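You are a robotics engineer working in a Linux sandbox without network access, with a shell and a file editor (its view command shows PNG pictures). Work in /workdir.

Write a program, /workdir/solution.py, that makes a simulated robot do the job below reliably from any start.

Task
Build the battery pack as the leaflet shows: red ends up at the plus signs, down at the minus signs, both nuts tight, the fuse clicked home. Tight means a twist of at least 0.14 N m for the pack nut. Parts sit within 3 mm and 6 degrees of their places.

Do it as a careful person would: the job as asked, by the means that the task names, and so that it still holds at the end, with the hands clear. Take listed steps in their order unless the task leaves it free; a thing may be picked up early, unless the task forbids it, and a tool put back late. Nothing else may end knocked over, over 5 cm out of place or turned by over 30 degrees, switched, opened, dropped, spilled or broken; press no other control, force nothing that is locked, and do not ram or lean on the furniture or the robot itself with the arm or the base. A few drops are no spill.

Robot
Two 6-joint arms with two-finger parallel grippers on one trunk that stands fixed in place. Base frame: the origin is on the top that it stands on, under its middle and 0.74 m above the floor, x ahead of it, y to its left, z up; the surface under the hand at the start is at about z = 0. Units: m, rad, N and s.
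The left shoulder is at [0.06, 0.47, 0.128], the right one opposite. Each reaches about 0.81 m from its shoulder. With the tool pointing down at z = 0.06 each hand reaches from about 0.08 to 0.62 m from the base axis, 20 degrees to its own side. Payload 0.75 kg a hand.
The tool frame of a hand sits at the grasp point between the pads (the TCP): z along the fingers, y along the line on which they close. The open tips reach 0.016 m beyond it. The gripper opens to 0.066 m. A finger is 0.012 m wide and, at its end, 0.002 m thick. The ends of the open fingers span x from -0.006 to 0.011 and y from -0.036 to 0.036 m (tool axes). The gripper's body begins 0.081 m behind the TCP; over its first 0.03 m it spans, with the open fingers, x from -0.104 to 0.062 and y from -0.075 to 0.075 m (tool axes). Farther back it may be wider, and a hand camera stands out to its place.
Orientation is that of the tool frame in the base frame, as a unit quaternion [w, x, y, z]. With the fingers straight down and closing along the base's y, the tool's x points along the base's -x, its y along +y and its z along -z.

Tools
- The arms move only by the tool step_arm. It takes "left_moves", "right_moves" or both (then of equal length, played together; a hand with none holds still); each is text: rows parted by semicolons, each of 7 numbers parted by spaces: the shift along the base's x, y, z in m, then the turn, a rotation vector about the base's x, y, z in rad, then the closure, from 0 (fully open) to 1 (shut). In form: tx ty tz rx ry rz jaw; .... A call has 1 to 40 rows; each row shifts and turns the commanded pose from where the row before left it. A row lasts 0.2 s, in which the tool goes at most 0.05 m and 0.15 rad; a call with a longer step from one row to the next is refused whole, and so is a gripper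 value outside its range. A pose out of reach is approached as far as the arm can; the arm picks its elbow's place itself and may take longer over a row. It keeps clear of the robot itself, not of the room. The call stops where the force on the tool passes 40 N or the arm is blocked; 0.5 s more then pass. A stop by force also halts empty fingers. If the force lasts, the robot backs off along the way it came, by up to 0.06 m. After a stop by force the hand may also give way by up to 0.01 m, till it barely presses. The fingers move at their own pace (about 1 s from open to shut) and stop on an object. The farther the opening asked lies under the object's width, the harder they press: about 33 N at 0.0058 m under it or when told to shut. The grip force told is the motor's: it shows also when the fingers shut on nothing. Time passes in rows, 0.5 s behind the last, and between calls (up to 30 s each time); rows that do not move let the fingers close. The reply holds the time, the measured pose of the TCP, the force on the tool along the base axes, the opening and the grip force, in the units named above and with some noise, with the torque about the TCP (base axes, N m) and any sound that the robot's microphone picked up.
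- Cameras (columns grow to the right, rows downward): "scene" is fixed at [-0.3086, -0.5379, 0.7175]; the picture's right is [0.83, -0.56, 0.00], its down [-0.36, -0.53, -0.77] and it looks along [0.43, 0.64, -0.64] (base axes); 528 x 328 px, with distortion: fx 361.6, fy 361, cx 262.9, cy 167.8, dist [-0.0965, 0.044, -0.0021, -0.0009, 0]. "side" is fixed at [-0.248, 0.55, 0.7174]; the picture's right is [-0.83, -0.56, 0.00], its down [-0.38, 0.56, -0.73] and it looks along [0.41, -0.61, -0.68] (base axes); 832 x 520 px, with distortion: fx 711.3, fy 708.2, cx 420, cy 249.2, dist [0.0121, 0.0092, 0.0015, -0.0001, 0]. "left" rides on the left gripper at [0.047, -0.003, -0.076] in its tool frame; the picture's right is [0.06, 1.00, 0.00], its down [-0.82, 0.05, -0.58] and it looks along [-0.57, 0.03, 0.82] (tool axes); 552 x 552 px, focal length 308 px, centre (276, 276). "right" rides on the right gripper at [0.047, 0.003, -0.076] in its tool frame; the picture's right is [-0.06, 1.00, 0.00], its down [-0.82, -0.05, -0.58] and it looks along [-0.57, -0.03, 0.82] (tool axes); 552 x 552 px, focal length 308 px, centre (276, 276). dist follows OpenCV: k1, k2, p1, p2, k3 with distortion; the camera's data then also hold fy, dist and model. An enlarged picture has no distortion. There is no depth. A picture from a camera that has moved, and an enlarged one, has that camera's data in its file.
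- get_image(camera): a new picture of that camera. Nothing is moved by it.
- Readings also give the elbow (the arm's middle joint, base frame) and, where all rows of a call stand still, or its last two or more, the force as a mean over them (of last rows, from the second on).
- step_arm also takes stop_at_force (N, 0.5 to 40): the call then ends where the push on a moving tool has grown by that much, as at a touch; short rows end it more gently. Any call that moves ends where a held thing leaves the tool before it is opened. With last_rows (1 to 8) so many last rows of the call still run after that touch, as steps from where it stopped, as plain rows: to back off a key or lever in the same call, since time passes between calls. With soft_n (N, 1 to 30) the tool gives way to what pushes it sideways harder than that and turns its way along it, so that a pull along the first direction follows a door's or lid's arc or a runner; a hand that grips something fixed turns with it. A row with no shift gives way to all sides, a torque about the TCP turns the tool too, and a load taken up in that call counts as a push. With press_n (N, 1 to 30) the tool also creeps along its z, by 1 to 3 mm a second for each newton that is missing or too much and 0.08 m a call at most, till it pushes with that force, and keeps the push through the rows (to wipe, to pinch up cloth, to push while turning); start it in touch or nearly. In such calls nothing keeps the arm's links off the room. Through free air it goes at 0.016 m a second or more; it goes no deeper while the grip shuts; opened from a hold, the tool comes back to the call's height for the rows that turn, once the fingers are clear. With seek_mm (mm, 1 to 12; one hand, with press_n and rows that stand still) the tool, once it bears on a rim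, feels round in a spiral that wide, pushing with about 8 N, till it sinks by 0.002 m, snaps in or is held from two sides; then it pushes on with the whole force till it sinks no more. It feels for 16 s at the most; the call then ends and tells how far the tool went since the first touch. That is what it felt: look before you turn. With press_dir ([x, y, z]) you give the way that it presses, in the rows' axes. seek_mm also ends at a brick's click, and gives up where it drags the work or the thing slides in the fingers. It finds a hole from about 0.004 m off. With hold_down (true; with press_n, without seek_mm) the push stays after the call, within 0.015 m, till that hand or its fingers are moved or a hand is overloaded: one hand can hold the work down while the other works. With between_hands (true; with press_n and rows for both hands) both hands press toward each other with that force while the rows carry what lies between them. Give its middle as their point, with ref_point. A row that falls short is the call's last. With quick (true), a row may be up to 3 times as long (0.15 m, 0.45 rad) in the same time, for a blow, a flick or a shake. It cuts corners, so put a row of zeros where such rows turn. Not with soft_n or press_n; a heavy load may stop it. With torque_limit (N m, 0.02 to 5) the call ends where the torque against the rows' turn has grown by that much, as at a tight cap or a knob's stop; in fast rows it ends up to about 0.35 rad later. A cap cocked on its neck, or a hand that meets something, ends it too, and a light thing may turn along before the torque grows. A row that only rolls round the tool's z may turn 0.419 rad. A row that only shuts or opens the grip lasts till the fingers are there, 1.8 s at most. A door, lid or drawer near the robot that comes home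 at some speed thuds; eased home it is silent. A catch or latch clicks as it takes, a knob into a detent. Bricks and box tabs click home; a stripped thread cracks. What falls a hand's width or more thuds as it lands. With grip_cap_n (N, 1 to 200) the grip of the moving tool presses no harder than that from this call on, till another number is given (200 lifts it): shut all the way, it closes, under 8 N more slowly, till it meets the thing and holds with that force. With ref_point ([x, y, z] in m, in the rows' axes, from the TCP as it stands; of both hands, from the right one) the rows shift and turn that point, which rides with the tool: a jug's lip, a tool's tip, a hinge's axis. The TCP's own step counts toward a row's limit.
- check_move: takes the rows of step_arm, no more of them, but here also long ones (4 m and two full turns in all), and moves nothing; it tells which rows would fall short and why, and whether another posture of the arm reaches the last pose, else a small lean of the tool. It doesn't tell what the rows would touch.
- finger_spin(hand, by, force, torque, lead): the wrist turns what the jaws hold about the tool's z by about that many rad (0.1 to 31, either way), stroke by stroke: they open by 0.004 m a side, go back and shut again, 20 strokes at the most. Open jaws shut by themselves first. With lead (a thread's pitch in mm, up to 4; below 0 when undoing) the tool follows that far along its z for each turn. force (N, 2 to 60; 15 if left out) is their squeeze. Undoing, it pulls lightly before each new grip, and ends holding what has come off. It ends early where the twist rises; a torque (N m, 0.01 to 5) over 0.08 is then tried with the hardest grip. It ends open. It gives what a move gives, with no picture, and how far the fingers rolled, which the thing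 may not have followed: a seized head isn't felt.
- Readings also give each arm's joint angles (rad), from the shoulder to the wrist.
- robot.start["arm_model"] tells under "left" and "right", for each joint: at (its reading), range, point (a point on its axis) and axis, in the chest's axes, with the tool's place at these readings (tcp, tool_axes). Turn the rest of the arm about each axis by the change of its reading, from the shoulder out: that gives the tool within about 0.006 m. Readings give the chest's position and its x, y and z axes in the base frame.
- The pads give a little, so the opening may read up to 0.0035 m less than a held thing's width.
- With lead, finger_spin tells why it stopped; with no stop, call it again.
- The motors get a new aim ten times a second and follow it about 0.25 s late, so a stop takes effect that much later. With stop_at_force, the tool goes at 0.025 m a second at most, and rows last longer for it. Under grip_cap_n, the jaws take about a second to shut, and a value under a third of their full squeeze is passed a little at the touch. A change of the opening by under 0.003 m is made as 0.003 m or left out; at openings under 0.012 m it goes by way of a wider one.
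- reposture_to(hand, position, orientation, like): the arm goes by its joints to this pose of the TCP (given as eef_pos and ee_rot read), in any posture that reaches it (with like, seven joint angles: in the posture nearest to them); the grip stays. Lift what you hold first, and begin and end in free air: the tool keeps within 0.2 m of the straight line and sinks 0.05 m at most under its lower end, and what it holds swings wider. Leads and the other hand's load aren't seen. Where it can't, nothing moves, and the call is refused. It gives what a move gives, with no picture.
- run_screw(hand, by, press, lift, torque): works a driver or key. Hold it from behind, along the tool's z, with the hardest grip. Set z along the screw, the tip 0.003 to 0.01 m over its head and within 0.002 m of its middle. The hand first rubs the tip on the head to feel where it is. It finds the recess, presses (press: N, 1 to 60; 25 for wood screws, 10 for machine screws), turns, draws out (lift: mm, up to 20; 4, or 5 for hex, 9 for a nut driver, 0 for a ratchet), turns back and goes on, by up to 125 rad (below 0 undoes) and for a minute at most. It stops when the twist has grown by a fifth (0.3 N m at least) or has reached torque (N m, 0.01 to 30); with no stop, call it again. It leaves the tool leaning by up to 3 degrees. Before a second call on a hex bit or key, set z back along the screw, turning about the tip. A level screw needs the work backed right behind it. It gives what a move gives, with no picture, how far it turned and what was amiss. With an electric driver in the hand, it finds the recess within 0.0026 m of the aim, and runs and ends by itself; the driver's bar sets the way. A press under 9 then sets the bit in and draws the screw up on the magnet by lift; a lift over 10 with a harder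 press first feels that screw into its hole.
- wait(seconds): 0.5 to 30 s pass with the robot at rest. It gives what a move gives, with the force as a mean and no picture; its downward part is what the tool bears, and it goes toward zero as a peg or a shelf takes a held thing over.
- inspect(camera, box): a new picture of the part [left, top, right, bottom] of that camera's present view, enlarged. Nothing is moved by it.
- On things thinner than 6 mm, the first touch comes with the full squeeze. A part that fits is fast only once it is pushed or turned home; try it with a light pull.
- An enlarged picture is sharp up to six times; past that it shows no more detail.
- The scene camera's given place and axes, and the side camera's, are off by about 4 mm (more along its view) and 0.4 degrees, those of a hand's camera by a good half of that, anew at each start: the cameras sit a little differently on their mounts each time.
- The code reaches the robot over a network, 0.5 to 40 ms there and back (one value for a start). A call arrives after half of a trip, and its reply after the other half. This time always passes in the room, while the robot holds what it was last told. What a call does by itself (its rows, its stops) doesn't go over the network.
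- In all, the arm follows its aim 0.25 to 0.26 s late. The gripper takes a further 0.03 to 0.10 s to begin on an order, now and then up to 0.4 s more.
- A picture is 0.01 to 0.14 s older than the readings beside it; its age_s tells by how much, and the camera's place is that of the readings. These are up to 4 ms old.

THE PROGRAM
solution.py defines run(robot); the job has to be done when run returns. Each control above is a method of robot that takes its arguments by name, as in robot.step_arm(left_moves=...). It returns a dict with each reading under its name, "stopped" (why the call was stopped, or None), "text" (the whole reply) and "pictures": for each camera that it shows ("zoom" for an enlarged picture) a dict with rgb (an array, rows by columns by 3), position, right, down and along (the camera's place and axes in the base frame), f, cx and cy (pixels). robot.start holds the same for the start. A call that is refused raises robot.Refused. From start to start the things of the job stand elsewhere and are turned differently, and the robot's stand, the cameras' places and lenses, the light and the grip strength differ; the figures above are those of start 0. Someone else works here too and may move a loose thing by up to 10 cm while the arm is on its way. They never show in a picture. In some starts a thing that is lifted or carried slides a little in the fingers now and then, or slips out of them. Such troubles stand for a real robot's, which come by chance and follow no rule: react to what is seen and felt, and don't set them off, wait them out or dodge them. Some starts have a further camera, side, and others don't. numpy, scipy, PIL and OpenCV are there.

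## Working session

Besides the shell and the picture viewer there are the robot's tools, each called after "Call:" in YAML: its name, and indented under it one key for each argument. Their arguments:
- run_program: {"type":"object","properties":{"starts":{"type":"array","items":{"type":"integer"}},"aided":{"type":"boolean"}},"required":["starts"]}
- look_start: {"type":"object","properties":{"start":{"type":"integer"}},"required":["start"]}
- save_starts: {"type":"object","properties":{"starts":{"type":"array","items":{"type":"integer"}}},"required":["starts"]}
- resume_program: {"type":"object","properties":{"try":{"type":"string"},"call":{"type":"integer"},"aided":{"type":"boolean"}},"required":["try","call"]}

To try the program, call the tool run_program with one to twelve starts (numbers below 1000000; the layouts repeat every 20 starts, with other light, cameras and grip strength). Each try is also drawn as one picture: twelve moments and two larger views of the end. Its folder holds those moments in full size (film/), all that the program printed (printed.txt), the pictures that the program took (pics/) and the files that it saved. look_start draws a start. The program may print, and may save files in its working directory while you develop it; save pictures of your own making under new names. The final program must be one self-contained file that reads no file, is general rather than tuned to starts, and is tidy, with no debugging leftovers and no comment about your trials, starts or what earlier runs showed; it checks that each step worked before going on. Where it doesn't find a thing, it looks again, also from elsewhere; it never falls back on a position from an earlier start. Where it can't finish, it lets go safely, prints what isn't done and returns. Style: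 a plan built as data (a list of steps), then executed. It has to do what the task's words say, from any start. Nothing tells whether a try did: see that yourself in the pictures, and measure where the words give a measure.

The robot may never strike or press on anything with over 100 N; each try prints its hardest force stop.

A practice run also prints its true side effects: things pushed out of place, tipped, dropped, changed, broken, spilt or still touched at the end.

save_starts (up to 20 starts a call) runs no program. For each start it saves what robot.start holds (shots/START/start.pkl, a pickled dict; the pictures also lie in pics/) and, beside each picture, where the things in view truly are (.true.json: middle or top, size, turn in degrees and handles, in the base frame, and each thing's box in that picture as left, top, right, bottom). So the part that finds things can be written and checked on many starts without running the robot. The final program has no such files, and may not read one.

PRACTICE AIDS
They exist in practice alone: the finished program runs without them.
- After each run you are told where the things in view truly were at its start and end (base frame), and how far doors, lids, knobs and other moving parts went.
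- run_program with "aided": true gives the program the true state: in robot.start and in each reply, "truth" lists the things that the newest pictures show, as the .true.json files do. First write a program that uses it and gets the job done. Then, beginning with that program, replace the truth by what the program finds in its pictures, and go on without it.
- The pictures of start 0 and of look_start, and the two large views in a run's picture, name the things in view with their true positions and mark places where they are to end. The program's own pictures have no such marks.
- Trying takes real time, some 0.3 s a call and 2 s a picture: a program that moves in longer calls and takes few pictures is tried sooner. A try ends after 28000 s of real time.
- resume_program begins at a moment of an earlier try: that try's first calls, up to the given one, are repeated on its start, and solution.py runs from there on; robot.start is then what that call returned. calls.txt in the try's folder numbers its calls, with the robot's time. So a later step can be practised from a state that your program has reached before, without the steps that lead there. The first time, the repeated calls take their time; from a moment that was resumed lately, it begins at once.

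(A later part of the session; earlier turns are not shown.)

```bash
cd /workdir/dev; cat src/h_work.py src/j_job.py x_nut.py
```

```text
# ---------------------------------------------------------------- travelling and looking

STAND_OFF = 0.04
TRAVEL_ROOM, WIDE_ROOM = 0.006, 0.02
# Places to look from, for the left hand (the right one's are mirrored): position, yaw and pitch in degrees.
OVERVIEWS = [((0.25, 0.18, 0.3), 0, 0), ((0.07, 0.18, 0.3), 0, 0)]
SIDE_VIEWS = [((0.16, 0.27, 0.2), -70, 10), ((0.3, 0.27, 0.22), -110, 10), ((0.2, 0.04, 0.22), 60, 0),
              ((0.1, 0.1, 0.24), -130, 0), ((0.3, 0.36, 0.25), 0, 0), ((0.0, 0.22, 0.25), -150, 0)]
HOLDER_VIEWS = [((0.0, 0.12, 0.155), -90, 34), ((0.03, 0.07, 0.16), -126, 0), ((-0.06, 0.04, 0.16), -23, 0)]


def backed(T, distance):
    return T @ pose((0, 0, -distance))


def raised(T, height):
    return shifted(T, height * EZ)


def level(T):
    return flat(*T[:2, 3], 0, yaw_of(T))


def looking(arm, position, yaw, pitch, origin=(0, 0, 0)):
    """A tool pose with the fingers down, leaning forward by pitch, mirrored for the right hand."""
    sign = arm.chain.sign
    return pose(np.array(position) * (1, sign, 1) + origin,
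                about_z(sign * yaw * DEG) @ about_y(-pitch * DEG) @ fingers_down(0))


class Traveller(Body):
    """The robot with what it knows of the table: it finds clear ways and looks for things."""

    def __init__(self, robot):
        super().__init__(robot)
        self.scene = Scene()
        self.holder = self.scene.holder

    def room(self, arm, tool, width, without=(), load=None, apart=None):
        """The spare room round a hand at a tool pose, and round a load given as (thing, grip).

        apart is the other hand as (tool pose, width); without it that hand is taken to be out of the way.
        """
        hand = Hand.at(width)
        points, needs = hand.skin, hand.room
        if load:
            points = np.vstack([points, apply(load[1], load[0].kind.skin)])
            needs, without = np.r_[needs, np.zeros(len(load[0].kind.skin))], (*without, load[0])
        points = apply(tool, points)
        distance = self.scene.distance(points, without)
        if apart:
            distance = np.minimum(distance, Hand.at(apart[1]).shape.distance(apply(inv(apart[0]), points)))
        return float(np.min(distance - needs))

    def room_at(self, arm, q, width):
        other, load = self.other(arm), (arm.load, arm.grip) if arm.load else None
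        return self.room(arm, arm.chain.tool(q), width, load=load, apart=(other.tool, other.width))

    def routes(self, arm, goal):
        """Ways to some joint angles: direct, by way of higher places, and by way of the arm's resting place."""
        yield [arm.sweep(goal)]
        here, there = arm.tool, arm.chain.tool(goal)
        for by_rest, height in itertools.product((0, 1), (0.1, 0.14, 0.18, 0.23, 0.3)):
            up = arm.line(raised(here, max(0.0, height - here[2, 3])))
            down = arm.line(raised(there, max(0.0, height - there[2, 3])), goal)
            if up and down:
                stops = [up[-1], *[self.resting(arm)] * by_rest, down[-1]]
                paths = [up, *(arm.sweep(b, a) for a, b in zip(stops, stops[1:])), down[::-1]]
                yield [path for path in paths if np.abs(path[-1] - path[0]).max() > 0.004] or paths

    def travel(self, arm, goal, opening=None, make_way=True):
        """Take a hand to a pose by a clear way, its empty fingers going to an opening; the other hand makes way."""
        q = arm.chain.solve(goal)
        if q is None:
            raise Trouble(f"the {arm.side} arm does not reach")
        other, width = self.other(arm), max(arm.width, opening or 0)
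        if make_way and (norm((other.tool - goal)[:2, 3]) < 0.25 or other.tool[1, 3] * other.chain.sign < 0.08):
            self.rest(other)
        ends = [(arm.chain.tool(end), min(TRAVEL_ROOM, self.room_at(arm, end, width) - 0.001)) for end in (arm.joints, q)]

        def needed(stop, most):
            tool = arm.chain.tool(stop)
            return min(most, *(room + 0.15 * max(0.0, norm((tool - T)[:3, 3]) - 0.02) for T, room in ends))

        for most in (WIDE_ROOM, TRAVEL_ROOM):
            for route in self.routes(arm, q):
                if all(self.room_at(arm, stop, width) >= needed(stop, most) for path in route for stop in path[1:]):
                    if opening:
                        arm.jaw = 1 - opening / OPENING
                    return self.follow({arm: route})
        raise Trouble(f"no way is clear for the {arm.side} hand")

    def resting(self, arm):
        return arm.chain.solve(looking(arm, (0.15, 0.26, 0.24), -40, 0))

    def rest(self, arm):
        if np.abs(arm.joints - self.resting(arm)).max() > 0.1:
            self.travel(arm, arm.chain.tool(self.resting(arm)), make_way=False)

    def tour(self, places, arms):
        """Pictures from each place that an arm can get to."""
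        for place, arm in itertools.product(places, arms):
            try:
                self.travel(arm, looking(arm, *place), None if arm.load else OPENING)
            except Trouble:
                continue
            yield arm, self.view(arm)

    def sight_fingers(self, calibration, arm, view):
        edges, bare, along = finger_edges(arm.width), copy.copy(view), view.camera[:3, 2]
        bare.cover = []
        guesses = snap(bare, edges, [shifted(arm.tool, along * depth * MM) for depth in (-6, -3, 0, 3, 6)], 0.008, along)
        found = best_of(fit(bare, edges, T, (4, 4, 4, 0.3, 0.3, 0.3), arm.tool) for T in guesses)
        keep("fingers", bare, [(edges, found.pose)])  #dev
        if found.share > 0.8:
            calibration.add_fingers(arm, view, found)

    def calibrate(self):
        """Find the arms' true joint angles and cameras from pictures of their fingers and of the holder."""
        calibration, holder, rough = Calibration(self.arms), self.holder, (30, 30, 20, 4, 4, 20)
        holder.sure = False
        for arm, view in self.tour(OVERVIEWS + SIDE_VIEWS, self.arms):
            if not calibration.has_fingers(arm):
                self.sight_fingers(calibration, arm, view)
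            self.scene.search(view, HOLDER, rough)
            if holder.sure and all(map(calibration.has_fingers, self.arms)):
                break
        else:
            raise Trouble("the holder or the fingers are not seen")
        holder.pose, misfit = level(holder.pose), np.inf
        for arm in self.arms:
            reach = 0.05
            for place in HOLDER_VIEWS:
                self.travel(arm, looking(arm, *place, origin=holder.pose[:3, 3]))
                view = self.view(arm, np.vstack([holder.corners + step * reach for step in (EX + EY, -EX - EY, EX - EY, EY - EX)]))
                found = refine(view, holder.shape, [holder.pose @ flat(0, 0, 0, turn * DEG) for turn in range(-8, 9, 4)], reach, rough)
                keep("calibrate", view, [(holder.shape, found.pose)])  #dev
                if found.merit < 0.55:
                    raise Trouble("the holder is not where it was")
                calibration.add(arm, view, found)
                misfit, holder.pose, reach = calibration.solve(), calibration.thing, 0.02
                trace("  calibrate", arm.side, found.share, found.count, "misfit", misfit, arm.offsets / DEG, holder.pose[:2, 3] / MM)  #dev
        if misfit > 6:
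            raise Trouble("the pictures of the holder disagree")

    def survey(self, *wanted):
        """Find all things anew; look on from other places while one of the wanted kinds is not found."""
        scene, held = self.scene, [arm.load for arm in self.arms]
        for thing in scene.things:
            thing.sure = thing in held or (thing.sure and thing.kind in WHITE_THINGS)
        views = [view for _, view in self.tour(OVERVIEWS, self.arms)]
        if not all(map(scene.found, WHITE_THINGS)):
            scene.find_white_things(views)
        others = self.tour(SIDE_VIEWS, self.arms[::-1])
        while views:
            for kind, view in itertools.product((self.holder.kind, *LOOSE), views):
                scene.search(view, kind)
            for view in views:  #dev
                keep("survey", view, [(t.shape, t.pose) for t in scene.things if t.sure])  #dev
            lacking = [kind for kind in wanted if len(scene.found(kind)) < len(scene.all(kind))]
            views = [view for _, view in itertools.islice(others, 1 if lacking or not self.holder.sure else 0)]
        if not self.holder.sure or not scene.found(LEAFLET):
            raise Trouble("the holder or the leaflet is not seen")
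        scene.floor = 0.0

    def sight(self, arm, thing, view=None, reach=0.008, spread=None):
        """Measure from near by where a thing lies."""
        kind, last = thing.kind, level(thing.pose) if thing is self.holder else thing.pose
        view = view or self.view(arm, thing.corners)
        view = view.behind(self.scene.cover(thing))
        guesses = [pose(last[:3, 3], about_z(turn * DEG) @ last[:3, :3]) for turn in (0, -3, 3, -7, 7)]
        found = refine(view, kind.shape, guesses, reach, spread or kind.spread)
        trace("  sight", str(thing), found.share, found.count, "moved", gap_between(thing.pose, found.pose) * np.repeat([1e3, 57.3], 3), found.pose[:3, 3] / MM)  #dev
        keep("sight " + str(thing), view, [(kind.shape, found.pose)])  #dev
        thing.sure = found.merit > 0.4
        if not thing.sure:
            raise Trouble(f"the {thing} is not where it was")
        thing.pose = found.pose
        for holding in self.arms:
            if holding.load is thing:
                holding.grip = inv(holding.tool) @ found.pose
        return found

    def sight_load(self, arm):
        """Measure how a thing sits in the fingers."""
        thing = arm.load
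        view, tool = self.view(arm, thing.corners).behind(self.scene.cover(thing)), arm.tool
        pinch, found = tool @ pose((0, 0, TIP - arm.grasp.depth / 2)), Fit(thing.pose)
        for reach, turns in ((0.002, (0,)), (0.012, range(-30, 31, 5))):
            guesses = [pinch @ pose(matrix=about_y(turn * DEG)) @ inv(pinch) @ thing.pose for turn in turns]
            found = best_of([found, refine(view, thing.shape, guesses, reach, (2, 2, 0.5, 1.5, 1, 3), tool[:3, [2, 0, 1]])])
            if found.merit > 0.55:
                break
        trace("  in hand", str(thing), found.share, found.count, "off", (np.kron(np.eye(2), tool[:3, :3].T) @ gap_between(thing.pose, found.pose)) * np.repeat([1e3, 57.3], 3), arm.width)  #dev
        keep("in hand " + str(thing), view, [(thing.shape, found.pose)])  #dev
        if found.merit < 0.35:
            raise Trouble(f"the {thing} is not seen in the fingers")
        thing.pose, arm.grip = found.pose, inv(arm.tool) @ found.pose
# ---------------------------------------------------------------- the job

CELL_SEATS = [Seat(CELL, (x, y, 42), np.eye(3) if is_plus(x, y) else OVER, 18.5, (0, 3, 6), 0.6) for x, y in SOCKETS]
PLATE_SEAT = Seat(PLATE, (0, 0, 78), depth=18)
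BOARD_SEAT = Seat(BOARD, (0, 0, 81), depth=13.5)
NUT_SEATS = [Seat(NUT, (x, y, 94), depth=12) for x, y in POSTS]
FUSE_SEAT = Seat(FUSE, (0, -9, 102), depth=8, aim=0.6)


class Job(Handler):
    """The steps of the leaflet."""

    def prepare(self):
        self.survey(CELL, PLATE, BOARD, FUSE)

    def awkwardness(self, T):
        """How far the holder's posts would be beyond where both arms work well."""
        posts = apply(T, [(x * MM, y * MM, 0) for x, y in POSTS])
        spans = [norm((post - arm.chain.shoulder)[:2]) for post in posts for arm in self.arms]
        return max(0.0, max(spans) - 0.53)

    def place_holder(self):
        """Set the holder where both hands reach all of it."""
        holder = self.holder
        if self.awkwardness(holder.pose) == 0:
            return
        spots = [flat(x, y, 0, yaw_of(holder.pose) + turn * DEG) for x in np.arange(0.13, 0.32, 0.01)
                 for y in np.arange(-0.05, 0.05, 0.01) for turn in range(-90, 91, 15)]
        spots.sort(key=lambda T: 10 * self.awkwardness(T) + norm(gap_between(holder.pose, T) * (1, 1, 1, 0, 0, 0.06)))
        picks = self.picks([holder])
        for T in spots:
            if self.scene.distance(apply(raised(T, 0.005), HOLDER.skin) , [holder]).min() < 0.004:
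                continue
            for _, _, arm, grasp in picks:
                if arm.chain.solve(T @ grasp.pose) is not None and self.room(arm, T @ grasp.pose, grasp.opening, [holder]) > 0:
                    trace("holder to", T[:2, 3] / MM, yaw_of(T) / DEG, "from", holder.pose[:2, 3] / MM, yaw_of(holder.pose) / DEG)  #dev
                    self.pick(holder, arm, grasp)
                    return self.set_down(arm, T)
        raise Trouble("there is no room for the holder")

    def screw_on(self, seat):
        arm = self.fetch(seat)
        goal, _ = self.line_up(arm, seat)
        self.enter(arm, goal, seat)
        keep("nut", self.view(arm), [])  #dev

    def push_in(self, seat):
        pass

    def finish(self):
        for arm in self.arms:
            self.rest(arm)


PLAN = [("calibrate the arms", Job.calibrate), ("find the parts", Job.prepare), ("set the holder", Job.place_holder),
        *[("put in a cell", Job.slide_in, seat) for seat in CELL_SEATS],
        ("put on the contact plate", Job.slide_in, PLATE_SEAT), ("put on the board", Job.slide_in, BOARD_SEAT),
        *[("screw on a nut", Job.screw_on, seat) for seat in NUT_SEATS], ("push in the fuse", Job.push_in, FUSE_SEAT),
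        ("take the hands away", Job.finish)]


def run(robot):
    job, first = resumed(robot)  #dev
    for number, (words, step, *details) in list(enumerate(PLAN))[first:LAST]:
        checkpoint(job, number, words)  #dev
        try:
            step(job, *details)
        except Trouble as trouble:
            print(f"Could not {words}: {trouble}.")
            trace("TROUBLE", trouble)  #dev
            return
    checkpoint(job, number + 1, "end")  #dev
def tr(robot, *names): return [(t['name'][-6:], [round(1000 * c) for c in t['centre']], t['yaw'], t['tilt']) for t in robot.truth if any(n in t['name'] for n in names) and t['centre'][2] > 0.03]
def roll(job, arm, angle, step, **options):
    count = int(np.ceil(abs(angle) / step)); row = np.r_[0, 0, 0, np.round(arm.aim[:3, 2] * angle / count, 4)]
    arm.aim = pose(arm.aim[:3, 3], rot(row[3:] * count) @ arm.aim[:3, :3]); arm.aimed = arm.aimed + np.r_[0, 0, 0, 0, 0, -arm.chain.sign * angle]
    return job.play({arm: [row] * count + [np.zeros(6)] * options.pop('still', 0)}, **options)
def say(job, arm, *w):
    r = job.reply; trace(*w, 'q5', arm.read[5] / DEG, 'lag', (arm.aimed - arm.read)[5] / DEG, 'Tz', r['right_torque'][2], 'F', r['right_force'], 'w', arm.width, r['right_grasp_force'], 'tip', apply(arm.tool, (0, 0, TIP)) / MM)
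def run(robot):
    job, _ = resumed(robot); arm, left = job.right, job.left; nut = arm.load; arm.load = None; nut.pose = None; nut.sure = False
    home = arm.tool; say(job, arm, 'start')
    for k in range(14):
        job.set_jaw(arm, 0.028)
        roll(job, arm, -2.4 - arm.read[5], 0.4)
        goal = pose(home[:3, 3] - EZ * min(0.004, 0.001 + 0.0005 * k), arm.tool[:3, :3])
        job.settle(arm, goal, (0, 0, TIP), within((1.5, 1.5, 1), (2, 2, 5)), 2)
        job.set_jaw(arm, 0.0175)
        stopped = roll(job, arm, 4.7, 0.4, torque_limit=0.07)
        if stopped: break
    say(job, arm, 'stopped', k)
    pass
    job.set_jaw(arm, 0.03); say(job, arm, 'open')
    job.straight(arm, raised(arm.tool, 0.04)); job.sight(arm, job.holder); seen = job.holder.pose
    mine = pose(apply(seen, (-.052, 0, .0865 + TIP)), home[:3, :3])
    ways = []
    for heading, lean, way in itertools.product(range(0, 360, 30), (30, 45), (1, -1)):
        R = about_z(heading * DEG); g = Grasp((52, 0, 89), R @ about_y(lean * DEG) @ -EZ, way * R @ EY, 3, 5, 7)
        T = seen @ g.pose; qs = [left.chain.solve(backed(T, b)) for b in (0, STAND_OFF)]
        if any(q is None for q in qs): continue
        room = min(job.room(left, backed(T, b), g.opening, [job.holder], apart=(mine @ flat(0, 0, 0, a), 0.03)) for b in (0, STAND_OFF) for a in (-.3, 0, .5))
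        if room > 0.005: ways.append((left.chain.strain(qs[1]) + .2 * abs(qs[1][5]) + .2 * abs(qs[1][3]) + max(0, 1 - room / .02), heading, lean, way, room, g))
    ways.sort(key=lambda w: w[0]); trace([w[:5] for w in ways[:5]]); g = ways[0][-1]
    job.travel(left, backed(seen @ g.pose, STAND_OFF), g.opening, make_way=False)
    job.sight(left, job.holder); T = job.holder.pose @ g.pose
    job.straight(left, backed(T, .01)); job.steer(left, backed(T, .005), (0, 0, TIP), within((1, 1, 1), (1, 1, 1))); job.steer(left, T, (0, 0, TIP), within((1, 1, 1), (1, 1, 1)))
    job.set_jaw(left, 0); trace('left width', left.width); keep('left', job.view(left), [])
    job.straight(arm, raised(mine, 0.01)); job.steer(arm, raised(mine, .004), (0, 0, TIP), within((1, 1, 1), (1, 1, 1))); job.steer(arm, mine, (0, 0, TIP), within((1, 1, 1), (1, 1, 1)))
    job.set_jaw(arm, 0); say(job, arm, 'shut'); keep('right', job.view(arm), []); trace('    ', tr(robot, 'nut', 'holder'))
    for k in range(44):
        if arm.read[5] > 2.3:
            job.set_jaw(arm, 0.03); roll(job, arm, -2.3, 0.2, still=2); job.set_jaw(arm, 0); trace('regrip')
        roll(job, arm, 0.15, 0.075, still=1); say(job, arm, 'tighten', k)
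        if k % 4 == 3: job.view(arm); trace('    ', tr(robot, 'nut', 'holder'))
```

```bash
cd /workdir/dev; cat src/i_hands.py hook.py build.py ed.py v.py
```

```text
# ---------------------------------------------------------------- picking up, handing over and setting down

OVER_POSTS = 0.108


class Seat:
    """Where a part goes in the holder's frame (mm): its pose, how far it slides in, and how far it may fall."""

    def __init__(self, kind, position, matrix=np.eye(3), depth=0.0, drops=(0,), aim=0.4):
        self.kind, self.pose, self.aim = kind, pose(np.array(position) * MM, matrix), aim
        self.depth, self.drops = depth * MM, [drop * MM for drop in drops]


class Handler(Traveller):
    """The robot as it takes hold of things and brings them to their seats."""

    def released(self, grasp):
        return min(OPENING, grasp.width + 0.005)

    def placements(self, arm, thing, grasp, grip, seat):
        """The ways to seat a thing that is held like this: (cost, turn about the seat's axis, drop), the best first."""
        ways = []
        for turn in thing.kind.turns:
            tool = level(self.holder.pose) @ seat.pose @ turn @ inv(grip)
            qs = [arm.chain.solve(raised(tool, rise)) for rise in (0, seat.depth + 0.03)] if tool[2, 2] < -0.85 else [None]
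            if any(q is None for q in qs):
                continue
            for drop in seat.drops:
                room = self.room(arm, raised(tool, drop), self.released(grasp), [thing])
                if room > -0.001:
                    cost = arm.chain.strain(qs[1]) + 0.2 * abs(qs[1][5]) + drop / 0.004 + max(0.0, 1 - room / 0.002)
                    ways.append((cost, turn, drop))
                    break
        return sorted(ways, key=lambda way: way[0])

    def picks(self, things):
        """The ways to pick up one of these things: (cost, thing, arm, grasp), the best first."""
        ways = []
        for thing, arm in itertools.product(things, self.arms):
            for grasp in thing.kind.grasps:
                tool = thing.pose @ grasp.pose
                qs = [arm.chain.solve(backed(tool, back)) for back in (0, STAND_OFF)] if tool[2, 2] < -0.7 else [None]
                if any(q is None for q in qs):
                    continue
                room = min(self.room(arm, backed(tool, back), grasp.opening, [thing]) for back in (0, 0.02))
                if room > -0.0015:
                    cost = grasp.cost + arm.chain.strain(qs[1]) + 0.2 * abs(qs[1][5]) + 2 * max(0.0, 1 - room / 0.003)
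                    ways.append((cost + 2 * (1 + tool[2, 2]), thing, arm, grasp))
        return sorted(ways, key=lambda way: way[0])

    def meetings(self, giver, thing, grip, seat):
        """The ways to pass a thing to the other hand for seating: (cost, giver's tool, taker's grasp), the best first."""
        taker, ways = self.other(giver), []
        at_seat = self.holder.pose @ seat.pose
        grasps = [grasp for grasp in thing.kind.grasps if (at_seat @ grasp.pose)[2, 2] < -0.97]
        for grasp in grasps[::max(1, len(grasps) // 8)]:
            apart = apply(grip @ grasp.pose, Hand.at(grasp.opening).skin)
            if Hand.at(grasp.opening).shape.distance(apart).min() < 0.0005:
                continue
            for x, z, heading, pitch, roll in itertools.product((0.13, 0.19, 0.25), (0.17, 0.21), (-90, -65, -115),
                                                                (90, 60, 45), range(0, 360, 45)):
                tool = looking(taker, (x, 0.02, z), heading, pitch) @ flat(0, 0, 0, roll * DEG)
                offered = tool @ inv(grasp.pose) @ inv(grip)
                mine = giver.chain.solve(offered)
                theirs = None if mine is None else taker.chain.solve(backed(tool, STAND_OFF / 2))
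                if theirs is not None:
                    cost = giver.chain.strain(mine) + taker.chain.strain(theirs) + 5 * z + grasp.cost \
                        + 0.12 * np.sum(np.abs(np.r_[mine[[3, 5]], theirs[[3, 5]]]))
                    ways.append((cost, offered, grasp, tool))
        for cost, offered, grasp, tool in sorted(ways, key=lambda way: way[0])[:200]:
            if all(arm.chain.solve(backed(T, back)) is not None
                   and self.room(arm, backed(T, back), grasp.opening, [thing]) > TRAVEL_ROOM
                   for arm, T in ((giver, offered), (taker, tool)) for back in (0, STAND_OFF)) \
                    and self.placements(taker, thing, grasp, inv(grasp.pose), seat):
                yield cost, offered, grasp

    def close_on(self, arm, thing, grasp):
        """From its stand-off, look at a thing, move in and shut the fingers on it."""
        other = self.other(arm)
        for _ in range(3):
            before = thing.pose
            self.sight(arm, thing, spread=(5, 5, 5, 3, 3, 3) if other.load is thing else None)
            if norm(gap_between(before @ grasp.pose, thing.pose @ grasp.pose)[:3]) < 0.006:
                break
            self.straight(arm, backed(thing.pose @ grasp.pose, STAND_OFF))
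        goal = thing.pose @ grasp.pose
        tips, slack = (0, 0, TIP), within((1, 1, 1.2), (1, 1, 1.5))
        self.straight(arm, backed(goal, grasp.depth + 0.006))
        self.settle(arm, backed(goal, grasp.depth + 0.005), tips, 1.3 * slack, 3)
        self.straight(arm, backed(goal, 0.002), SLOW, free=False)
        for _ in range(3):
            if norm(self.steer(arm, goal, tips, slack, free=False) / slack) < 1.6:
                break
        self.set_jaw(arm, 0)
        trace("  closed on", str(thing), arm.side, arm.width, gap_between(arm.tool, goal) * np.repeat([1e3, 57.3], 3))  #dev
        if not self.holds(arm, grasp):
            self.set_jaw(arm, grasp.opening)
            self.straight(arm, backed(arm.tool, STAND_OFF))
            thing.sure = other.load is thing
            raise Trouble(f"the fingers missed the {thing}")
        arm.load, arm.grasp, arm.grip = thing, grasp, inv(arm.tool) @ thing.pose
        arm.grip[1, 3] = inv(grasp.pose)[1, 3]

    def holds(self, arm, grasp):
        return -0.004 < arm.width - grasp.width < 0.002

    def let_go(self, arm, opening):
        arm.load = None
        self.set_jaw(arm, opening)

    def pick(self, thing, arm, grasp):
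        trace("pick", str(thing), arm.side, thing.pose[:3, 3] / MM, "yaw", yaw_of(thing.pose @ grasp.pose) / DEG)  #dev
        self.travel(arm, backed(thing.pose @ grasp.pose, STAND_OFF), grasp.opening)
        self.close_on(arm, thing, grasp)
        self.straight(arm, raised(arm.tool, 0.03))
        if not self.holds(arm, grasp):
            raise Trouble(f"the {thing} slipped out")

    def hand_over(self, giver, seat):
        taker, thing = self.other(giver), giver.load
        _, offered, grasp = next(self.meetings(giver, thing, giver.grip, seat), (None, None, None))
        if grasp is None:
            raise Trouble(f"the {thing} cannot be handed over")
        trace("hand over", offered[:3, 3] / MM, offered[:3, 2], giver.chain.solve(offered) / DEG, taker.chain.solve(offered @ giver.grip @ grasp.pose) / DEG)  #dev
        self.travel(giver, offered)
        self.travel(taker, backed(thing.pose @ grasp.pose, STAND_OFF), grasp.opening, make_way=False)
        self.close_on(taker, thing, grasp)
        self.let_go(giver, giver.grasp.opening)
        self.straight(giver, backed(giver.tool, STAND_OFF))
        return taker

    def fetch(self, seat):
        """Get a part for a seat into a hand that can put it there."""
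        arm = next((arm for arm in self.arms if arm.load), None)
        if arm is None:
            if not self.scene.found(seat.kind):
                self.survey(seat.kind)
            picks = self.picks(self.scene.found(seat.kind))
            picks.sort(key=lambda way: way[0] + 10 * norm((way[1].pose - self.holder.pose)[:2, 3]))
            tried = {}
            for way in picks:
                _, thing, arm, grasp = way
                key = (arm, round((seat.pose @ grasp.pose)[2, 2], 1), grasp if len(thing.kind.turns) < 3 else None)
                if key not in tried:
                    tried[key] = way, bool(self.placements(arm, thing, grasp, inv(grasp.pose), seat))
            direct = (way for way, seats in tried.values() if seats)
            passed = (way for way in picks[:6] if any(self.meetings(way[2], way[1], inv(way[3].pose), seat)))
            _, thing, arm, grasp = next(itertools.chain(direct, passed), (None,) * 4)
            if thing is None:
                raise Trouble(f"no {seat.kind.name} can be picked up")
            self.pick(thing, arm, grasp)
        if not self.placements(arm, arm.load, arm.grasp, arm.grip, seat):
            arm = self.hand_over(arm, seat)
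        return arm

    def free_spots(self, thing):
        """Poses on the bare table in which a thing has room all round."""
        rest = thing.kind.rests[0][0]
        rest = raised(rest, -apply(rest, thing.shape.corners)[:, 2].min())
        for x, y, yaw in itertools.product(np.arange(-0.04, 0.45, 0.02), np.arange(-0.36, 0.37, 0.02), range(0, 360, 30)):
            yield flat(x, y, 0, yaw * DEG) @ rest

    def set_down(self, arm, T):
        """Put the load down at a pose on the table."""
        thing = arm.load
        self.travel(arm, raised(T @ inv(arm.grip), 0.025))
        self.straight(arm, raised(T @ inv(arm.grip), -0.002), SLOW, free=False)
        self.let_go(arm, arm.grasp.opening)
        thing.pose = T
        self.straight(arm, raised(arm.tool, STAND_OFF + 0.01))
        self.sight(arm, thing)

    def clear_over(self, arm, tool):
        """A tool pose raised so far that the load passes over the holder's posts."""
        return raised(tool, OVER_POSTS - apply(tool @ arm.grip, arm.load.shape.corners)[:, 2].min())

    def line_up(self, arm, seat):
        """From above its seat, measure the holder and the grip; tells the seated tool pose and the drop."""
        thing, holder = arm.load, self.holder
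        _, turn, _ = self.placements(arm, thing, arm.grasp, arm.grip, seat)[0]
        over, views = self.clear_over(arm, holder.pose @ seat.pose @ turn @ inv(arm.grip)), []
        for x, y in itertools.product((0, 0.03, -0.03, -0.06), (0, 0.035, -0.035, 0.07, -0.07, 0.1, -0.1)):
            tool = shifted(over, level(over)[:3, :3] @ (x, y, 0))
            if arm.chain.solve(tool) is not None and self.room(arm, tool, arm.width, load=(thing, arm.grip)) > TRAVEL_ROOM:
                view = arm.outlook(tool, [(thing.shape, tool @ arm.grip)])
                views.append((np.log(len(view.outline(holder.shape, holder.pose)[0]) + 1) - 5 * norm((x, y)), tool))
        self.travel(arm, max(views, key=lambda pair: pair[0], default=(0, over))[1])
        self.sight_load(arm)
        self.sight(arm, holder)
        ways = self.placements(arm, thing, arm.grasp, arm.grip, seat)
        if not ways:
            raise Trouble(f"the {thing} sits badly in the fingers")
        _, turn, drop = min(ways, key=lambda way: way[0] + 3 * norm(rotvec((way[1] @ inv(turn))[:3, :3])))
        return holder.pose @ seat.pose @ turn @ inv(arm.grip), drop

    def enter(self, arm, goal, seat):
        """Come down to where the load begins to slide in, and a little into its seat; tells if it went in."""
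        seated, rim = goal @ arm.grip, raised(goal, seat.depth)
        lead = apply(inv(goal), np.r_[seated[:2, 3], apply(seated, arm.load.shape.corners)[:, 2].min()])
        slack = within((seat.aim, seat.aim, 1.5), (0.6, 0.6, 0.4 if arm.load.shape.radius > 0.05 else 1.5))
        self.straight(arm, self.clear_over(arm, goal))
        self.straight(arm, raised(rim, 0.012))
        for height in (0.008, 0.005):
            self.steer(arm, raised(rim, height), lead, slack)
        self.settle(arm, raised(rim, 0.0035), lead, slack, 8)
        trace("  over", gap_between(arm.tool @ pose(lead), raised(rim, 0.0035) @ pose(lead)) * np.repeat([1e3, 57.3], 3))  #dev
        self.steer(arm, raised(rim, -0.002), lead, slack, free=False)
        self.straight(arm, raised(pose(np.r_[arm.tool[:2, 3], rim[2, 3]], arm.tool[:3, :3]), -0.008), SLOW, free=False)
        trace("  entered", gap_between(arm.tool @ pose(lead), raised(rim, -0.008) @ pose(lead)) * np.repeat([1e3, 57.3], 3))  #dev
        return arm.tool[2, 3] < rim[2, 3] - 0.004

    def slide_in(self, seat):
        """Bring a part, slide it into its seat, let go and see that it sits."""
        arm = self.fetch(seat)
        thing = arm.load
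        for _ in range(4):
            goal, drop = self.line_up(arm, seat)
            was = arm.grip
            if self.enter(arm, goal, seat):
                self.straight(arm, raised(goal, drop), SLOW, free=False)
                trace("  down", drop, gap_between(arm.tool, raised(goal, drop)) * np.repeat([1e3, 57.3], 3))  #dev
                self.sight_load(arm)
                trace("  held at", six_of(inv(goal @ was) @ thing.pose) * np.repeat([1e3, 57.3], 3))  #dev
                if thing.pose[2, 3] < (goal @ was)[2, 3] + drop + 0.005 and angle_between(thing.pose[:3, 2], (goal @ was)[:3, 2]) < 5 * DEG:
                    break
            keep("stuck", self.view(arm), [])  #dev
            self.straight(arm, self.clear_over(arm, arm.tool))
        else:
            raise Trouble(f"the {thing} does not go in")
        self.let_go(arm, self.released(arm.grasp))
        self.straight(arm, raised(arm.tool, seat.depth + 0.025))
        self.set_jaw(arm, OPENING)
        thing.pose = goal @ was
        view = self.view(arm, np.vstack([self.holder.corners, thing.corners]))
        self.sight(arm, self.holder, view)
        self.sight(arm, thing, view, spread=(2, 2, 8, 2, 2, 2))
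        trace("  seated", six_of(inv(seat.pose) @ inv(self.holder.pose) @ thing.pose) * np.repeat([1e3, 57.3], 3))  #dev
        self.holder.kind = self.holder.kind.joined(thing.kind, seat.pose)
        self.scene.things.remove(thing)


# ---- dev harness
import pickle, time
np.set_printoptions(precision=2, suppress=True, linewidth=200)
_LOG = dict(calls=[], views=[], t=0, n=0)
def trace(*a):
    with open('trace.txt', 'a') as f: print(f"[{_LOG['n']:3d} {_LOG['t']:5.0f}]", *[round(float(x), 3) if isinstance(x, (float, np.floating)) else x for x in a], file=f)
def keep(label, view, items, **more):
    ok = cv2.imencode('.png', view.rgb.astype(np.uint8)[:, :, ::-1])[1].tobytes()
    _LOG['views'].append(dict(label=label, n=_LOG['n'], rgb=ok, f=view.f, cx=view.centre[0] + .5, cy=view.centre[1] + .5, camera=view.camera,
        items=[(T, [a for a in find_edges(view, s, T, 2)]) for s, T in items], cover=[T for _, T in view.cover], width=getattr(view, 'width', .066), **more))
class _Proxy:
    def __init__(s, r): s._r = r; s.start = r.start; s.Refused = r.Refused; s.truth = r.start.get('truth')
    def __getattr__(s, name):
        def f(**k):
            r = getattr(s._r, name)(**k); _LOG['n'] += 1; _LOG['t'] = r.get('time', _LOG['t'])
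            if r.get('truth'): s.truth = r['truth']
            _LOG['calls'].append(dict(name=name, args=k, reply={a: b for a, b in r.items() if a != 'pictures'}))
            extra = [l for l in r['text'].split('\n') if not l.startswith(('time', 'left_', 'right_', 'left joints', 'right joints', 'chest'))]
            if name not in ('get_image', 'inspect') and (extra or r['stopped']): trace('   >>', name, r['stopped'], extra)
            return r
        return f
_run = run
def run(robot):
    t0 = time.time()
    try: _run(_Proxy(robot))
    finally:
        pickle.dump(_LOG, open('log.pkl', 'wb')); trace('real', time.time() - t0, 'cpu', time.process_time())
def truth(robot, name):
    return [t for t in robot.truth if t['name'] == name]

import io, base64
class _P(pickle.Pickler):
    def persistent_id(s, o):
        if isinstance(o, _Proxy): return 'robot'
        if isinstance(o, Kind) and o in _KINDS: return ('kind', _KINDS.index(o))
        if isinstance(o, Grasp):
            for i, k in enumerate(_KINDS):
                if o in k.grasps: return ('grasp', i, k.grasps.index(o))
        if isinstance(o, type) and o.__name__ in globals() and globals()[o.__name__] is o and o.__module__ == Kind.__module__: return ('class', o.__name__)
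    def reducer_override(s, o):
        if type(o).__module__ == Kind.__module__ and not isinstance(o, type) and hasattr(o, '__dict__') and not callable(o): return (object.__new__, (type(o),), o.__dict__)
        return NotImplemented
_KINDS = [*WHITE_THINGS, HOLDER, *LOOSE]
def checkpoint(job, number, words):
    trace('==== step', number, words)
    reply, job.reply = job.reply, None; f = io.BytesIO(); _P(f).dump((job, number)); job.reply = reply
    _LOG.setdefault('states', {})[number] = (_LOG['n'], f.getvalue())
    pickle.dump(_LOG, open('log.pkl', 'wb'))
def load_state(data, robot):
    class U(pickle.Unpickler):
        def persistent_load(s, p): return robot if p == 'robot' else globals()[p[1]] if p[0] == 'class' else _KINDS[p[1]] if p[0] == 'kind' else _KINDS[p[1]].grasps[p[2]]
    return U(io.BytesIO(data)).load()
def resumed(robot):
    if RESUME is None: return Job(robot), 0
    _LOG['n'] = RESUME[0]; job, number = load_state(base64.b64decode(RESUME[1]), robot); job.reply = robot.start
    return job, number

def log_lag(arm, before, ways):
    _LOG.setdefault('lags', []).append(dict(n=_LOG['n'], side=arm.side, before=before, ways=ways, read=arm.read.copy(), joints=arm.joints, aimed=arm.aimed.copy(), aim=arm.aim.copy(), bias=arm.bias.copy(), lead=arm.lead(arm.joints, ways)))
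import glob,sys,re,os,pickle,base64
# build.py [extra.py ...] [final] [last=N] [from=RUN:STEP]
here=os.path.dirname(os.path.abspath(__file__))
final='final' in sys.argv; opt=dict(a.split('=') for a in sys.argv[1:] if '=' in a)
parts=[open(f).read().strip('\n') for f in sorted(glob.glob(here+'/src/*.py'))]+[open(here+'/'+f).read() for f in sys.argv[1:] if f.endswith('.py')]
s='\n\n\n'.join(parts)+'\n'
if final: s=''.join(l for l in s.splitlines(True) if not l.rstrip().endswith('#dev'))
else:
    R=None
    if 'from' in opt:
        run,step=opt['from'].split(':'); d=glob.glob(here+'/../runs/'+run+'*')[0]; n,data=pickle.load(open(d+'/log.pkl','rb'))['states'][int(step)]; R=(n,base64.b64encode(data).decode()); print('resume',os.path.basename(d),'call',n)
    s+=open(here+'/hook.py').read()+f"LAST={opt.get('last')}\nRESUME={R!r}\n"
compile(s,'solution.py','exec'); open(here+'/../solution.py','w').write(s); print(len(s.splitlines()),'lines')
import glob
def sub(old,new,count=1):
    hits=[f for f in sorted(glob.glob('/workdir/dev/src/*.py'))+['/workdir/dev/hook.py'] if old in open(f).read()]
    assert len(hits)==1,(hits,old[:60]); s=open(hits[0]).read(); assert count==0 or s.count(old)==count,(s.count(old),old[:60]); open(hits[0],'w').write(s.replace(old,new))
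def redo(start,end,new):
    """replace from the text start up to (not including) the text end"""
    hits=[f for f in sorted(glob.glob('/workdir/dev/src/*.py')) if start in open(f).read()]
    assert len(hits)==1,(hits,start); s=open(hits[0]).read(); assert s.count(start)==1,start; i=s.index(start); j=s.index(end,i+len(start)) if end else len(s); open(hits[0],'w').write(s[:i]+new+s[j:])
# usage: v.py run [label-regex|n-range] [cols] [w]   -> t.png
import sys,re,pickle,glob,cv2,numpy as np
run=glob.glob('/workdir/runs/'+sys.argv[1]+'*')[0]; L=pickle.load(open(run+'/log.pkl','rb'))['views']
sel=sys.argv[2] if len(sys.argv)>2 else '.'; cols=int(sys.argv[3]) if len(sys.argv)>3 else 4; w=int(sys.argv[4]) if len(sys.argv)>4 else 440
m=re.fullmatch(r'(\d+)-(\d+)',sel)
L=[v for v in L if (int(m[1])<=v['n']<=int(m[2]) if m else str(v['n']) in sel.split(',') if re.fullmatch(r'[\d,]+',sel) else re.search(sel,v['label']))][:cols*5]
out=[]
for v in L:
    im=cv2.imdecode(np.frombuffer(v['rgb'],np.uint8),1); k=w/max(im.shape[:2]); im=cv2.resize(im,None,fx=k,fy=k,interpolation=cv2.INTER_AREA if k<1 else cv2.INTER_CUBIC)
    for T,(P,px,n,f) in v['items']:
        for p,ff in zip(px,f): cv2.circle(im,tuple(((p+.5)*k*16-8).astype(int)),14,(0,255,255) if abs(ff)<1 else (255,0,255),-1,cv2.LINE_AA,4)
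    o=np.zeros((w,w,3),np.uint8); o[:im.shape[0],:im.shape[1]]=im[:w,:w]
    for c,t in(((0,0,0),3),((0,255,255),1)): cv2.putText(o,f"{v['n']} {v['label']}",(3,14),0,.5,c,t)
    out.append(o)
while len(out)%cols: out.append(np.zeros((w,w,3),np.uint8))
cv2.imwrite('/workdir/dev/t.png',np.vstack([np.hstack(out[i:i+cols]) for i in range(0,len(out),cols)]))
```

```bash
cd /workdir; ls; ls runs; ls runs/020*/; tail -30 runs/020*/trace.txt; cat dev/dv.py | head -60
```

```text
dev
pics
runs
shots
solution.py
start0
002_start1
003_start9
004_start9
005_start16
006_start16
006_start57
007_start12
007_start6
008_start12
008_start6
009_start17
010_start0
010_start10
010_start11
010_start14
010_start15
010_start18
010_start3
010_start7
011_start0
011_start2
011_start4
011_start5
012_start0
012_start1
012_start2
012_start4
012_start5
012_start8
013_start0
013_start4
014_start0
014_start1
014_start2
014_start4
014_start5
014_start6
015_start0
015_start1
015_start2
015_start6
016_start2
017_start2
018_start2
019_start2
020_start2
calls.txt
film
film.png
log.pkl
pics
printed.txt
solution.py
trace.txt
[370   654] tighten 23 q5 71.905 lag 1.904 Tz 0.29 F [4.4, -4.8, 7.8] w 0.018 32.8 tip [247.08 -31.29  84.71]
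[371   654]      [('holder', [201, 9, 47], 135.0, 0), ('ck nut', [238, -27, 88], -42.0, 0)]
[372   655] tighten 24 q5 81.022 lag 1.381 Tz 0.2 F [5.6, -2.9, 11.5] w 0.018 33.3 tip [248.11 -33.21  84.66]
[373   656] tighten 25 q5 89.63 lag 1.368 Tz 0.14 F [5.5, -5.7, 9.1] w 0.016 33.1 tip [250.13 -34.75  84.39]
[374   657] tighten 26 q5 98.799 lag 0.793 Tz 0.07 F [5.6, -9.8, 4.1] w 0.011 33.5 tip [253.93 -36.68  84.24]
[375   658]    >> step_arm stopped in row 3 (right hand): the held thing left the tool; the commanded pose is now the measured one ['stopped in row 3 (right hand): the held thing left the tool; the commanded pose is now the measured one']
[375   658] tighten 27 q5 107.046 lag 0.0 Tz -0.03 F [1.5, 1.8, 2.6] w 0.0 26.3 tip [256.41 -37.68  84.06]
[376   658]      [('holder', [202, 12, 47], 139.0, 0), ('ck nut', [241, -22, 88], -39.0, 0)]
[377   659] tighten 28 q5 115.54 lag 0.1 Tz 0.04 F [0.0, -0.1, 0.7] w 0.0 26.0 tip [256.71 -37.79  84.16]
[378   660] tighten 29 q5 123.7 lag 0.535 Tz 0.07 F [-2.3, -5.2, -1.2] w 0.0 25.7 tip [256.56 -38.4   84.34]
[379   662] tighten 30 q5 132.124 lag 0.705 Tz 0.02 F [-0.6, -3.1, 0.1] w 0.0 25.7 tip [256.66 -38.6   84.36]
[382   667] regrip
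[383   668] tighten 31 q5 9.391 lag 0.252 Tz 0.03 F [2.2, 3.9, 0.1] w 0.0 24.6 tip [256.38 -36.3   83.23]
[384   668]      [('holder', [196, 5, 47], 129.0, 0), ('ck nut', [229, -35, 89], -49.0, 0)]
[385   669] tighten 32 q5 18.302 lag -0.065 Tz -0.02 F [1.5, 5.1, 0.9] w 0.0 24.4 tip [256.05 -37.11  82.96]
[386   670] tighten 33 q5 26.916 lag -0.084 Tz 0.0 F [1.1, 3.3, 0.7] w 0.0 24.4 tip [255.56 -38.02  82.98]
[387   672] tighten 34 q5 35.408 lag 0.018 Tz 0.01 F [0.8, 1.3, 0.1] w 0.0 25.1 tip [255.68 -38.03  82.98]
[388   673] tighten 35 q5 44.138 lag -0.118 Tz 0.0 F [-0.7, -0.2, 0.1] w 0.0 24.8 tip [255.76 -37.78  82.96]
[389   673]      [('holder', [196, 6, 47], 128.0, 0), ('ck nut', [228, -35, 89], -49.0, 0)]
[390   674] tighten 36 q5 52.733 lag -0.118 Tz 0.0 F [-0.3, 0.1, 0.6] w 0.0 24.3 tip [255.31 -38.48  83.28]
[391   675] tighten 37 q5 61.299 lag -0.09 Tz 0.05 F [-0.6, -0.3, 0.1] w 0.0 25.0 tip [255.51 -38.47  83.39]
[392   676] tighten 38 q5 69.417 lag 0.387 Tz 0.0 F [-2.8, -6.3, -2.4] w 0.0 24.7 tip [255.77 -38.44  84.58]
[393   677] tighten 39 q5 77.697 lag 0.701 Tz 0.04 F [-2.2, -4.5, -2.2] w 0.0 24.7 tip [255.83 -38.1   84.65]
[394   677]      [('holder', [196, 6, 47], 128.0, 0), ('ck nut', [228, -35, 89], -49.0, 0)]
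[395   678] tighten 40 q5 86.52 lag 0.472 Tz 0.04 F [-2.7, -5.8, -2.1] w 0.0 25.1 tip [255.18 -38.25  84.85]
[396   680] tighten 41 q5 95.305 lag 0.281 Tz 0.04 F [1.2, 2.2, 1.9] w 0.0 24.6 tip [255.47 -37.02  84.99]
[397   681] tighten 42 q5 103.729 lag 0.452 Tz 0.03 F [-0.4, -2.9, -1.2] w 0.0 24.7 tip [255.58 -36.97  84.99]
[398   682] tighten 43 q5 112.433 lag 0.343 Tz -0.02 F [-1.1, -1.4, -0.4] w 0.0 24.6 tip [255.77 -37.07  84.99]
[399   682]      [('holder', [196, 6, 47], 128.0, 0), ('ck nut', [228, -35, 89], -49.0, 0)]
[399   682] real 445.416 cpu 5.553
import glob,pickle,re,sys
def trace(*a): print(*a)
def keep(*a,**k): pass
for _f in sorted(glob.glob('/workdir/dev/src/*.py')): exec(open(_f).read())
np.set_printoptions(precision=2, suppress=True, linewidth=200)
def logs(prefix): return [(d.split('/')[-1],pickle.load(open(d+'/log.pkl','rb'))) for d in sorted(glob.glob('/workdir/runs/'+prefix+'*'))]
def kept(prefix,label):
    out=[]
    for name,L in logs(prefix):
        for v in L['views']:
            if re.search(label,v['label']):
                rgb=cv2.imdecode(np.frombuffer(v['rgb'],np.uint8),1)[:,:,::-1]
                V=View(dict(rgb=rgb,f=v['f'],cx=v['cx'],cy=v['cy']),v['camera'])
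                r=[c['reply'] for c in L['calls'][:v['n']] if 'left_gripper_width' in c['reply']]
                if len(v['cover'])>=2 and r:
                    ws=[r[-1][s+'_gripper_width'] for s in('left','right')]
                    V.cover=[(Hand.at(w).cover if norm((T-V.camera)[:3,3])<0.1 else Hand.at(w).shape,T) for w,T in zip(ws,v['cover'][:2])]
                V.name,V.n,V.label,V.T,V.rec,V.truth=name,v['n'],v['label'],v['items'][0][0] if v['items'] else None,v,L['calls'][v['n']-1]['reply'].get('truth')
                out.append(V)
    return out
def refine_dims(make,p0,items,spread=(9,9,9,5,5,5),prior=1.0,rounds=4):
    """items: [view,T]; joint fit of the dims p and all poses"""
    p=np.array(p0,float); items=[[v,T] for v,T in items]
    for it in range(rounds):
        S=make(*p); H=np.diag(np.ones(len(p))/np.square(prior)); g=-H@(p-p0); tot=[]
        for item in items:
            v=item[0]; F=fit(v,S,item[1],spread,reaches=(4,3,2,2)); T=item[1]=F.pose; tot.append(F.share)
            P,px,n,gap=find_edges(v,S,T,3); ok=np.isfinite(gap); P,px,n,gap=P[ok],px[ok],n[ok],gap[ok]
            moved=P+1e-6*np.concatenate([np.eye(3)[:,None]+0*P,np.cross(np.eye(3)[:,None],P)])
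            A=1e6*np.sum((v.project(apply(T,moved))-px)*n,axis=2).T; B=[]
            for k in range(len(p)):
                q=p.copy(); q[k]+=0.01; S2=make(*q); P2=np.vstack([pc.edges(apply(inv(T),v.camera[:3,3])) for pc in S2.pieces])[:,:3]
                P2=P2[np.argmin(np.linalg.norm(P[:,None]-P2,axis=2),axis=1)]; d=np.sum((v.project(apply(T,P2))-px)*n,axis=1)/0.01
                B.append(np.where(np.linalg.norm(P2-P,axis=1)<5e-5,d,0))
            B=np.array(B).T; w=1/(1+(gap/1.2)**2)**2/4
            AA=A.T@(w[:,None]*A)+np.diag(1/(np.array(spread)*np.repeat([MM,DEG],3))**2); AB=A.T@(w[:,None]*B); K=np.linalg.solve(AA,AB)
            H+=B.T@(w[:,None]*B)-AB.T@K; g+=B.T@(w*gap)-K.T@(A.T@(w*gap))
        p+=np.linalg.solve(H,g); print(p,'sd',np.sqrt(np.diag(np.linalg.inv(H))),'share',np.mean(tot).round(3))
    return p,items
def sheet(items,cols=4,w=450):
    out=[]
    for v,pairs in items:
        im=v.rgb.astype(np.uint8)[:,:,::-1].copy(); k=w/max(im.shape[:2]); im=cv2.resize(im,None,fx=k,fy=k,interpolation=cv2.INTER_AREA if k<1 else cv2.INTER_CUBIC)
        for S,T in pairs:
            P,px,n,f=find_edges(v,S,T,2)
            for p,ff in zip(px,f): cv2.circle(im,tuple(((p+.5)*k*16-8).astype(int)),14,(0,255,255) if abs(ff)<1 else (255,0,255),-1,cv2.LINE_AA,4)
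        o=np.zeros((w,w,3),np.uint8); o[:im.shape[0],:im.shape[1]]=im[:w,:w]
        for c,t in(((0,0,0),3),((0,255,255),1)): cv2.putText(o,f"{getattr(v,'name','')} {getattr(v,'n','')}",(3,14),0,.5,c,t)
        out.append(o)
    while len(out)%cols: out.append(np.zeros((w,w,3),np.uint8))
    cv2.imwrite('/workdir/dev/t.png',np.vstack([np.hstack(out[i:i+cols]) for i in range(0,len(out),cols)]))
import io
def state(run,step,robot=None):
    name,L=logs(run)[0]; K=[*WHITE_THINGS,HOLDER,*LOOSE]
    class U(pickle.Unpickler):
        def persistent_load(s,p): return robot if p=='robot' else globals()[p[1]] if p[0]=='class' else K[p[1]] if p[0]=='kind' else K[p[1]].grasps[p[2]]
    return U(io.BytesIO(L['states'][step][1])).load()[0]
```

View /workdir/start0/pics/000_side.png

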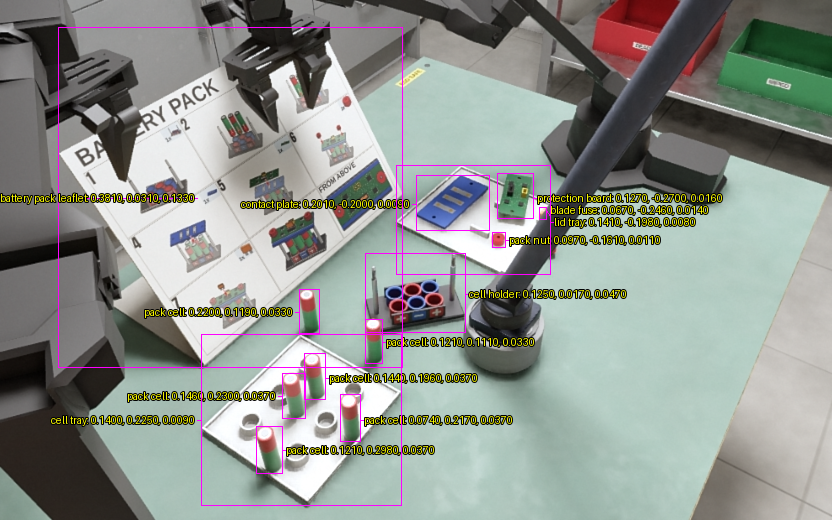

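```bash
cd /workdir/dev; python v.py 015_start2 "200-290" 5 330; grep -v "steer\| try" ../runs/015_start2/trace.txt | tail -42 | cut -c1-190
```

```text
[211   409]   held at [ 0.14  0.32  4.04 -0.29 -0.05 -0.11]
[215   414]   sight holder 0.829 261 moved [-0.19 -0.3   0.18 -0.06  0.04 -0.03] [200.88   9.3   -0.14]
[215   414]   sight cell 0.745 76 moved [ 0.32  0.08  0.12  1.    0.3  -3.  ] [190.19  34.06  41.79]
[215   414]   seated [ -0.16  -0.56  -0.05  -1.3    0.16 117.03]
[215   414] ==== step 9 put on the contact plate
[215   414] pick plate right [ 248.51 -193.49   11.48] yaw -91.113
[218   423]   sight plate 0.985 337 moved [-1.62 -0.24  1.31  0.16 -0.34  0.12] [ 246.89 -193.74   12.8 ]
[222   429]   closed on plate right 0.053 [-0.31  0.48 -0.07  0.21  0.21 -0.08]
[225   434]   in hand plate 0.984 312 off [-0.24 -0.13 -0.4  -0.24  0.03 -0.13] 0.053
[226   434]   sight holder 0.828 168 moved [-0.46  0.05 -0.15  0.11 -0.08  0.04] [200.42   9.35  -0.29]
[234   446]   over [-0.06  0.02 -0.34  0.38  0.04  0.09]
[236   448]   entered [-0.49 -0.71 -1.26 -0.04  0.24  0.04]
[237   450]   down 0.0 [-0.53 -0.71 -0.93 -0.17  0.03 -0.03]
[238   450]   in hand plate 0.971 300 off [ 0.01  0.03 -0.02  0.23  0.13  0.1 ] 0.053
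[238   450]   held at [ 0.05 -0.17  0.87 -0.29  0.05 -0.06]
[242   453]   sight holder 0.89 65 moved [-0.48  0.12 -0.39 -0.12  0.   -0.29] [199.94   9.47  -0.68]
[242   453]   sight plate 0.972 314 moved [-0.01  0.44  0.17 -0.17 -0.29 -0.14] [200.39   9.73  77.87]
[242   453]   seated [-0.26 -0.41  0.55 -0.14  0.26  0.15]
[242   453] ==== step 10 put on the board
[242   453] pick board right [ 201.53 -286.52    8.73] yaw -71.194
[244   458]   sight board 0.818 233 moved [-0.53 -0.67  1.28 -0.15  0.52  0.12] [ 201.   -287.18   10.01]
[249   465]   closed on board right 0.029 [-0.99 -0.89 -0.18 -0.13  0.27  0.02]
[252   470]   in hand board 0.756 170 off [-0.29 -0.04 -0.2   0.14  0.13 -0.7 ] 0.029
[253   470]   sight holder 0.813 265 moved [ 0.58 -0.24  0.63  0.06  0.06  0.14] [200.52   9.23  -0.05]
[258   478]   over [-0.03  0.23  0.98  0.36 -0.06 -0.05]
[260   480]   entered [-0.48 -0.45  0.27  0.    0.22 -0.12]
[261   482]   down 0.0 [ 0.31 -0.02 -0.48 -0.11  0.11  0.04]
[262   482]   in hand board 0.797 169 off [-0.03 -0.01  0.09  0.14 -0.06  0.1 ] 0.029
[262   482]   held at [ 0.16  0.72  0.25 -0.22 -0.02 -0.12]
[266   486]   sight holder 0.781 107 moved [ 1.56 -0.75  0.13  0.1  -0.17  0.12] [202.07   8.48   0.08]
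[266   486]   sight board 0.966 257 moved [-0.42 -0.36  0.51 -0.26 -0.15 -0.06] [200.17   8.9   81.45]
[266   486]   seated [ 1.69  0.67  0.38  0.29  0.2  -0.17]
[266   486] ==== step 11 screw on a nut
[266   486] pick nut right [ 115.43 -186.17   15.6 ] yaw 0.143
[268   490]   sight nut 0.937 59 moved [-0.68 -1.16 -1.15  1.59 14.91  7.38] [ 114.75 -187.33   14.45]
[272   497]   closed on nut right 0.018 [-0.15  0.13  0.03 -0.19  0.06  0.09]
[275   506]   in hand nut 0.979 47 off [-0.17 -0.18 -1.01 -0.05  3.34 -0.  ] 0.018
[276   506]   sight holder 0.68 272 moved [-1.66  1.08  0.22 -0.18  0.06 -0.22] [200.41   9.56   0.3 ]
[283   516]   over [ 0.05 -0.08 -0.19  0.41 -0.26 -0.19]
[285   518]   entered [-0.23 -1.15 -0.3  -0.16 -0.33  0.1 ]
[286   518] ==== step 12 end
[286   518] real 1051.491 cpu 97.922
```

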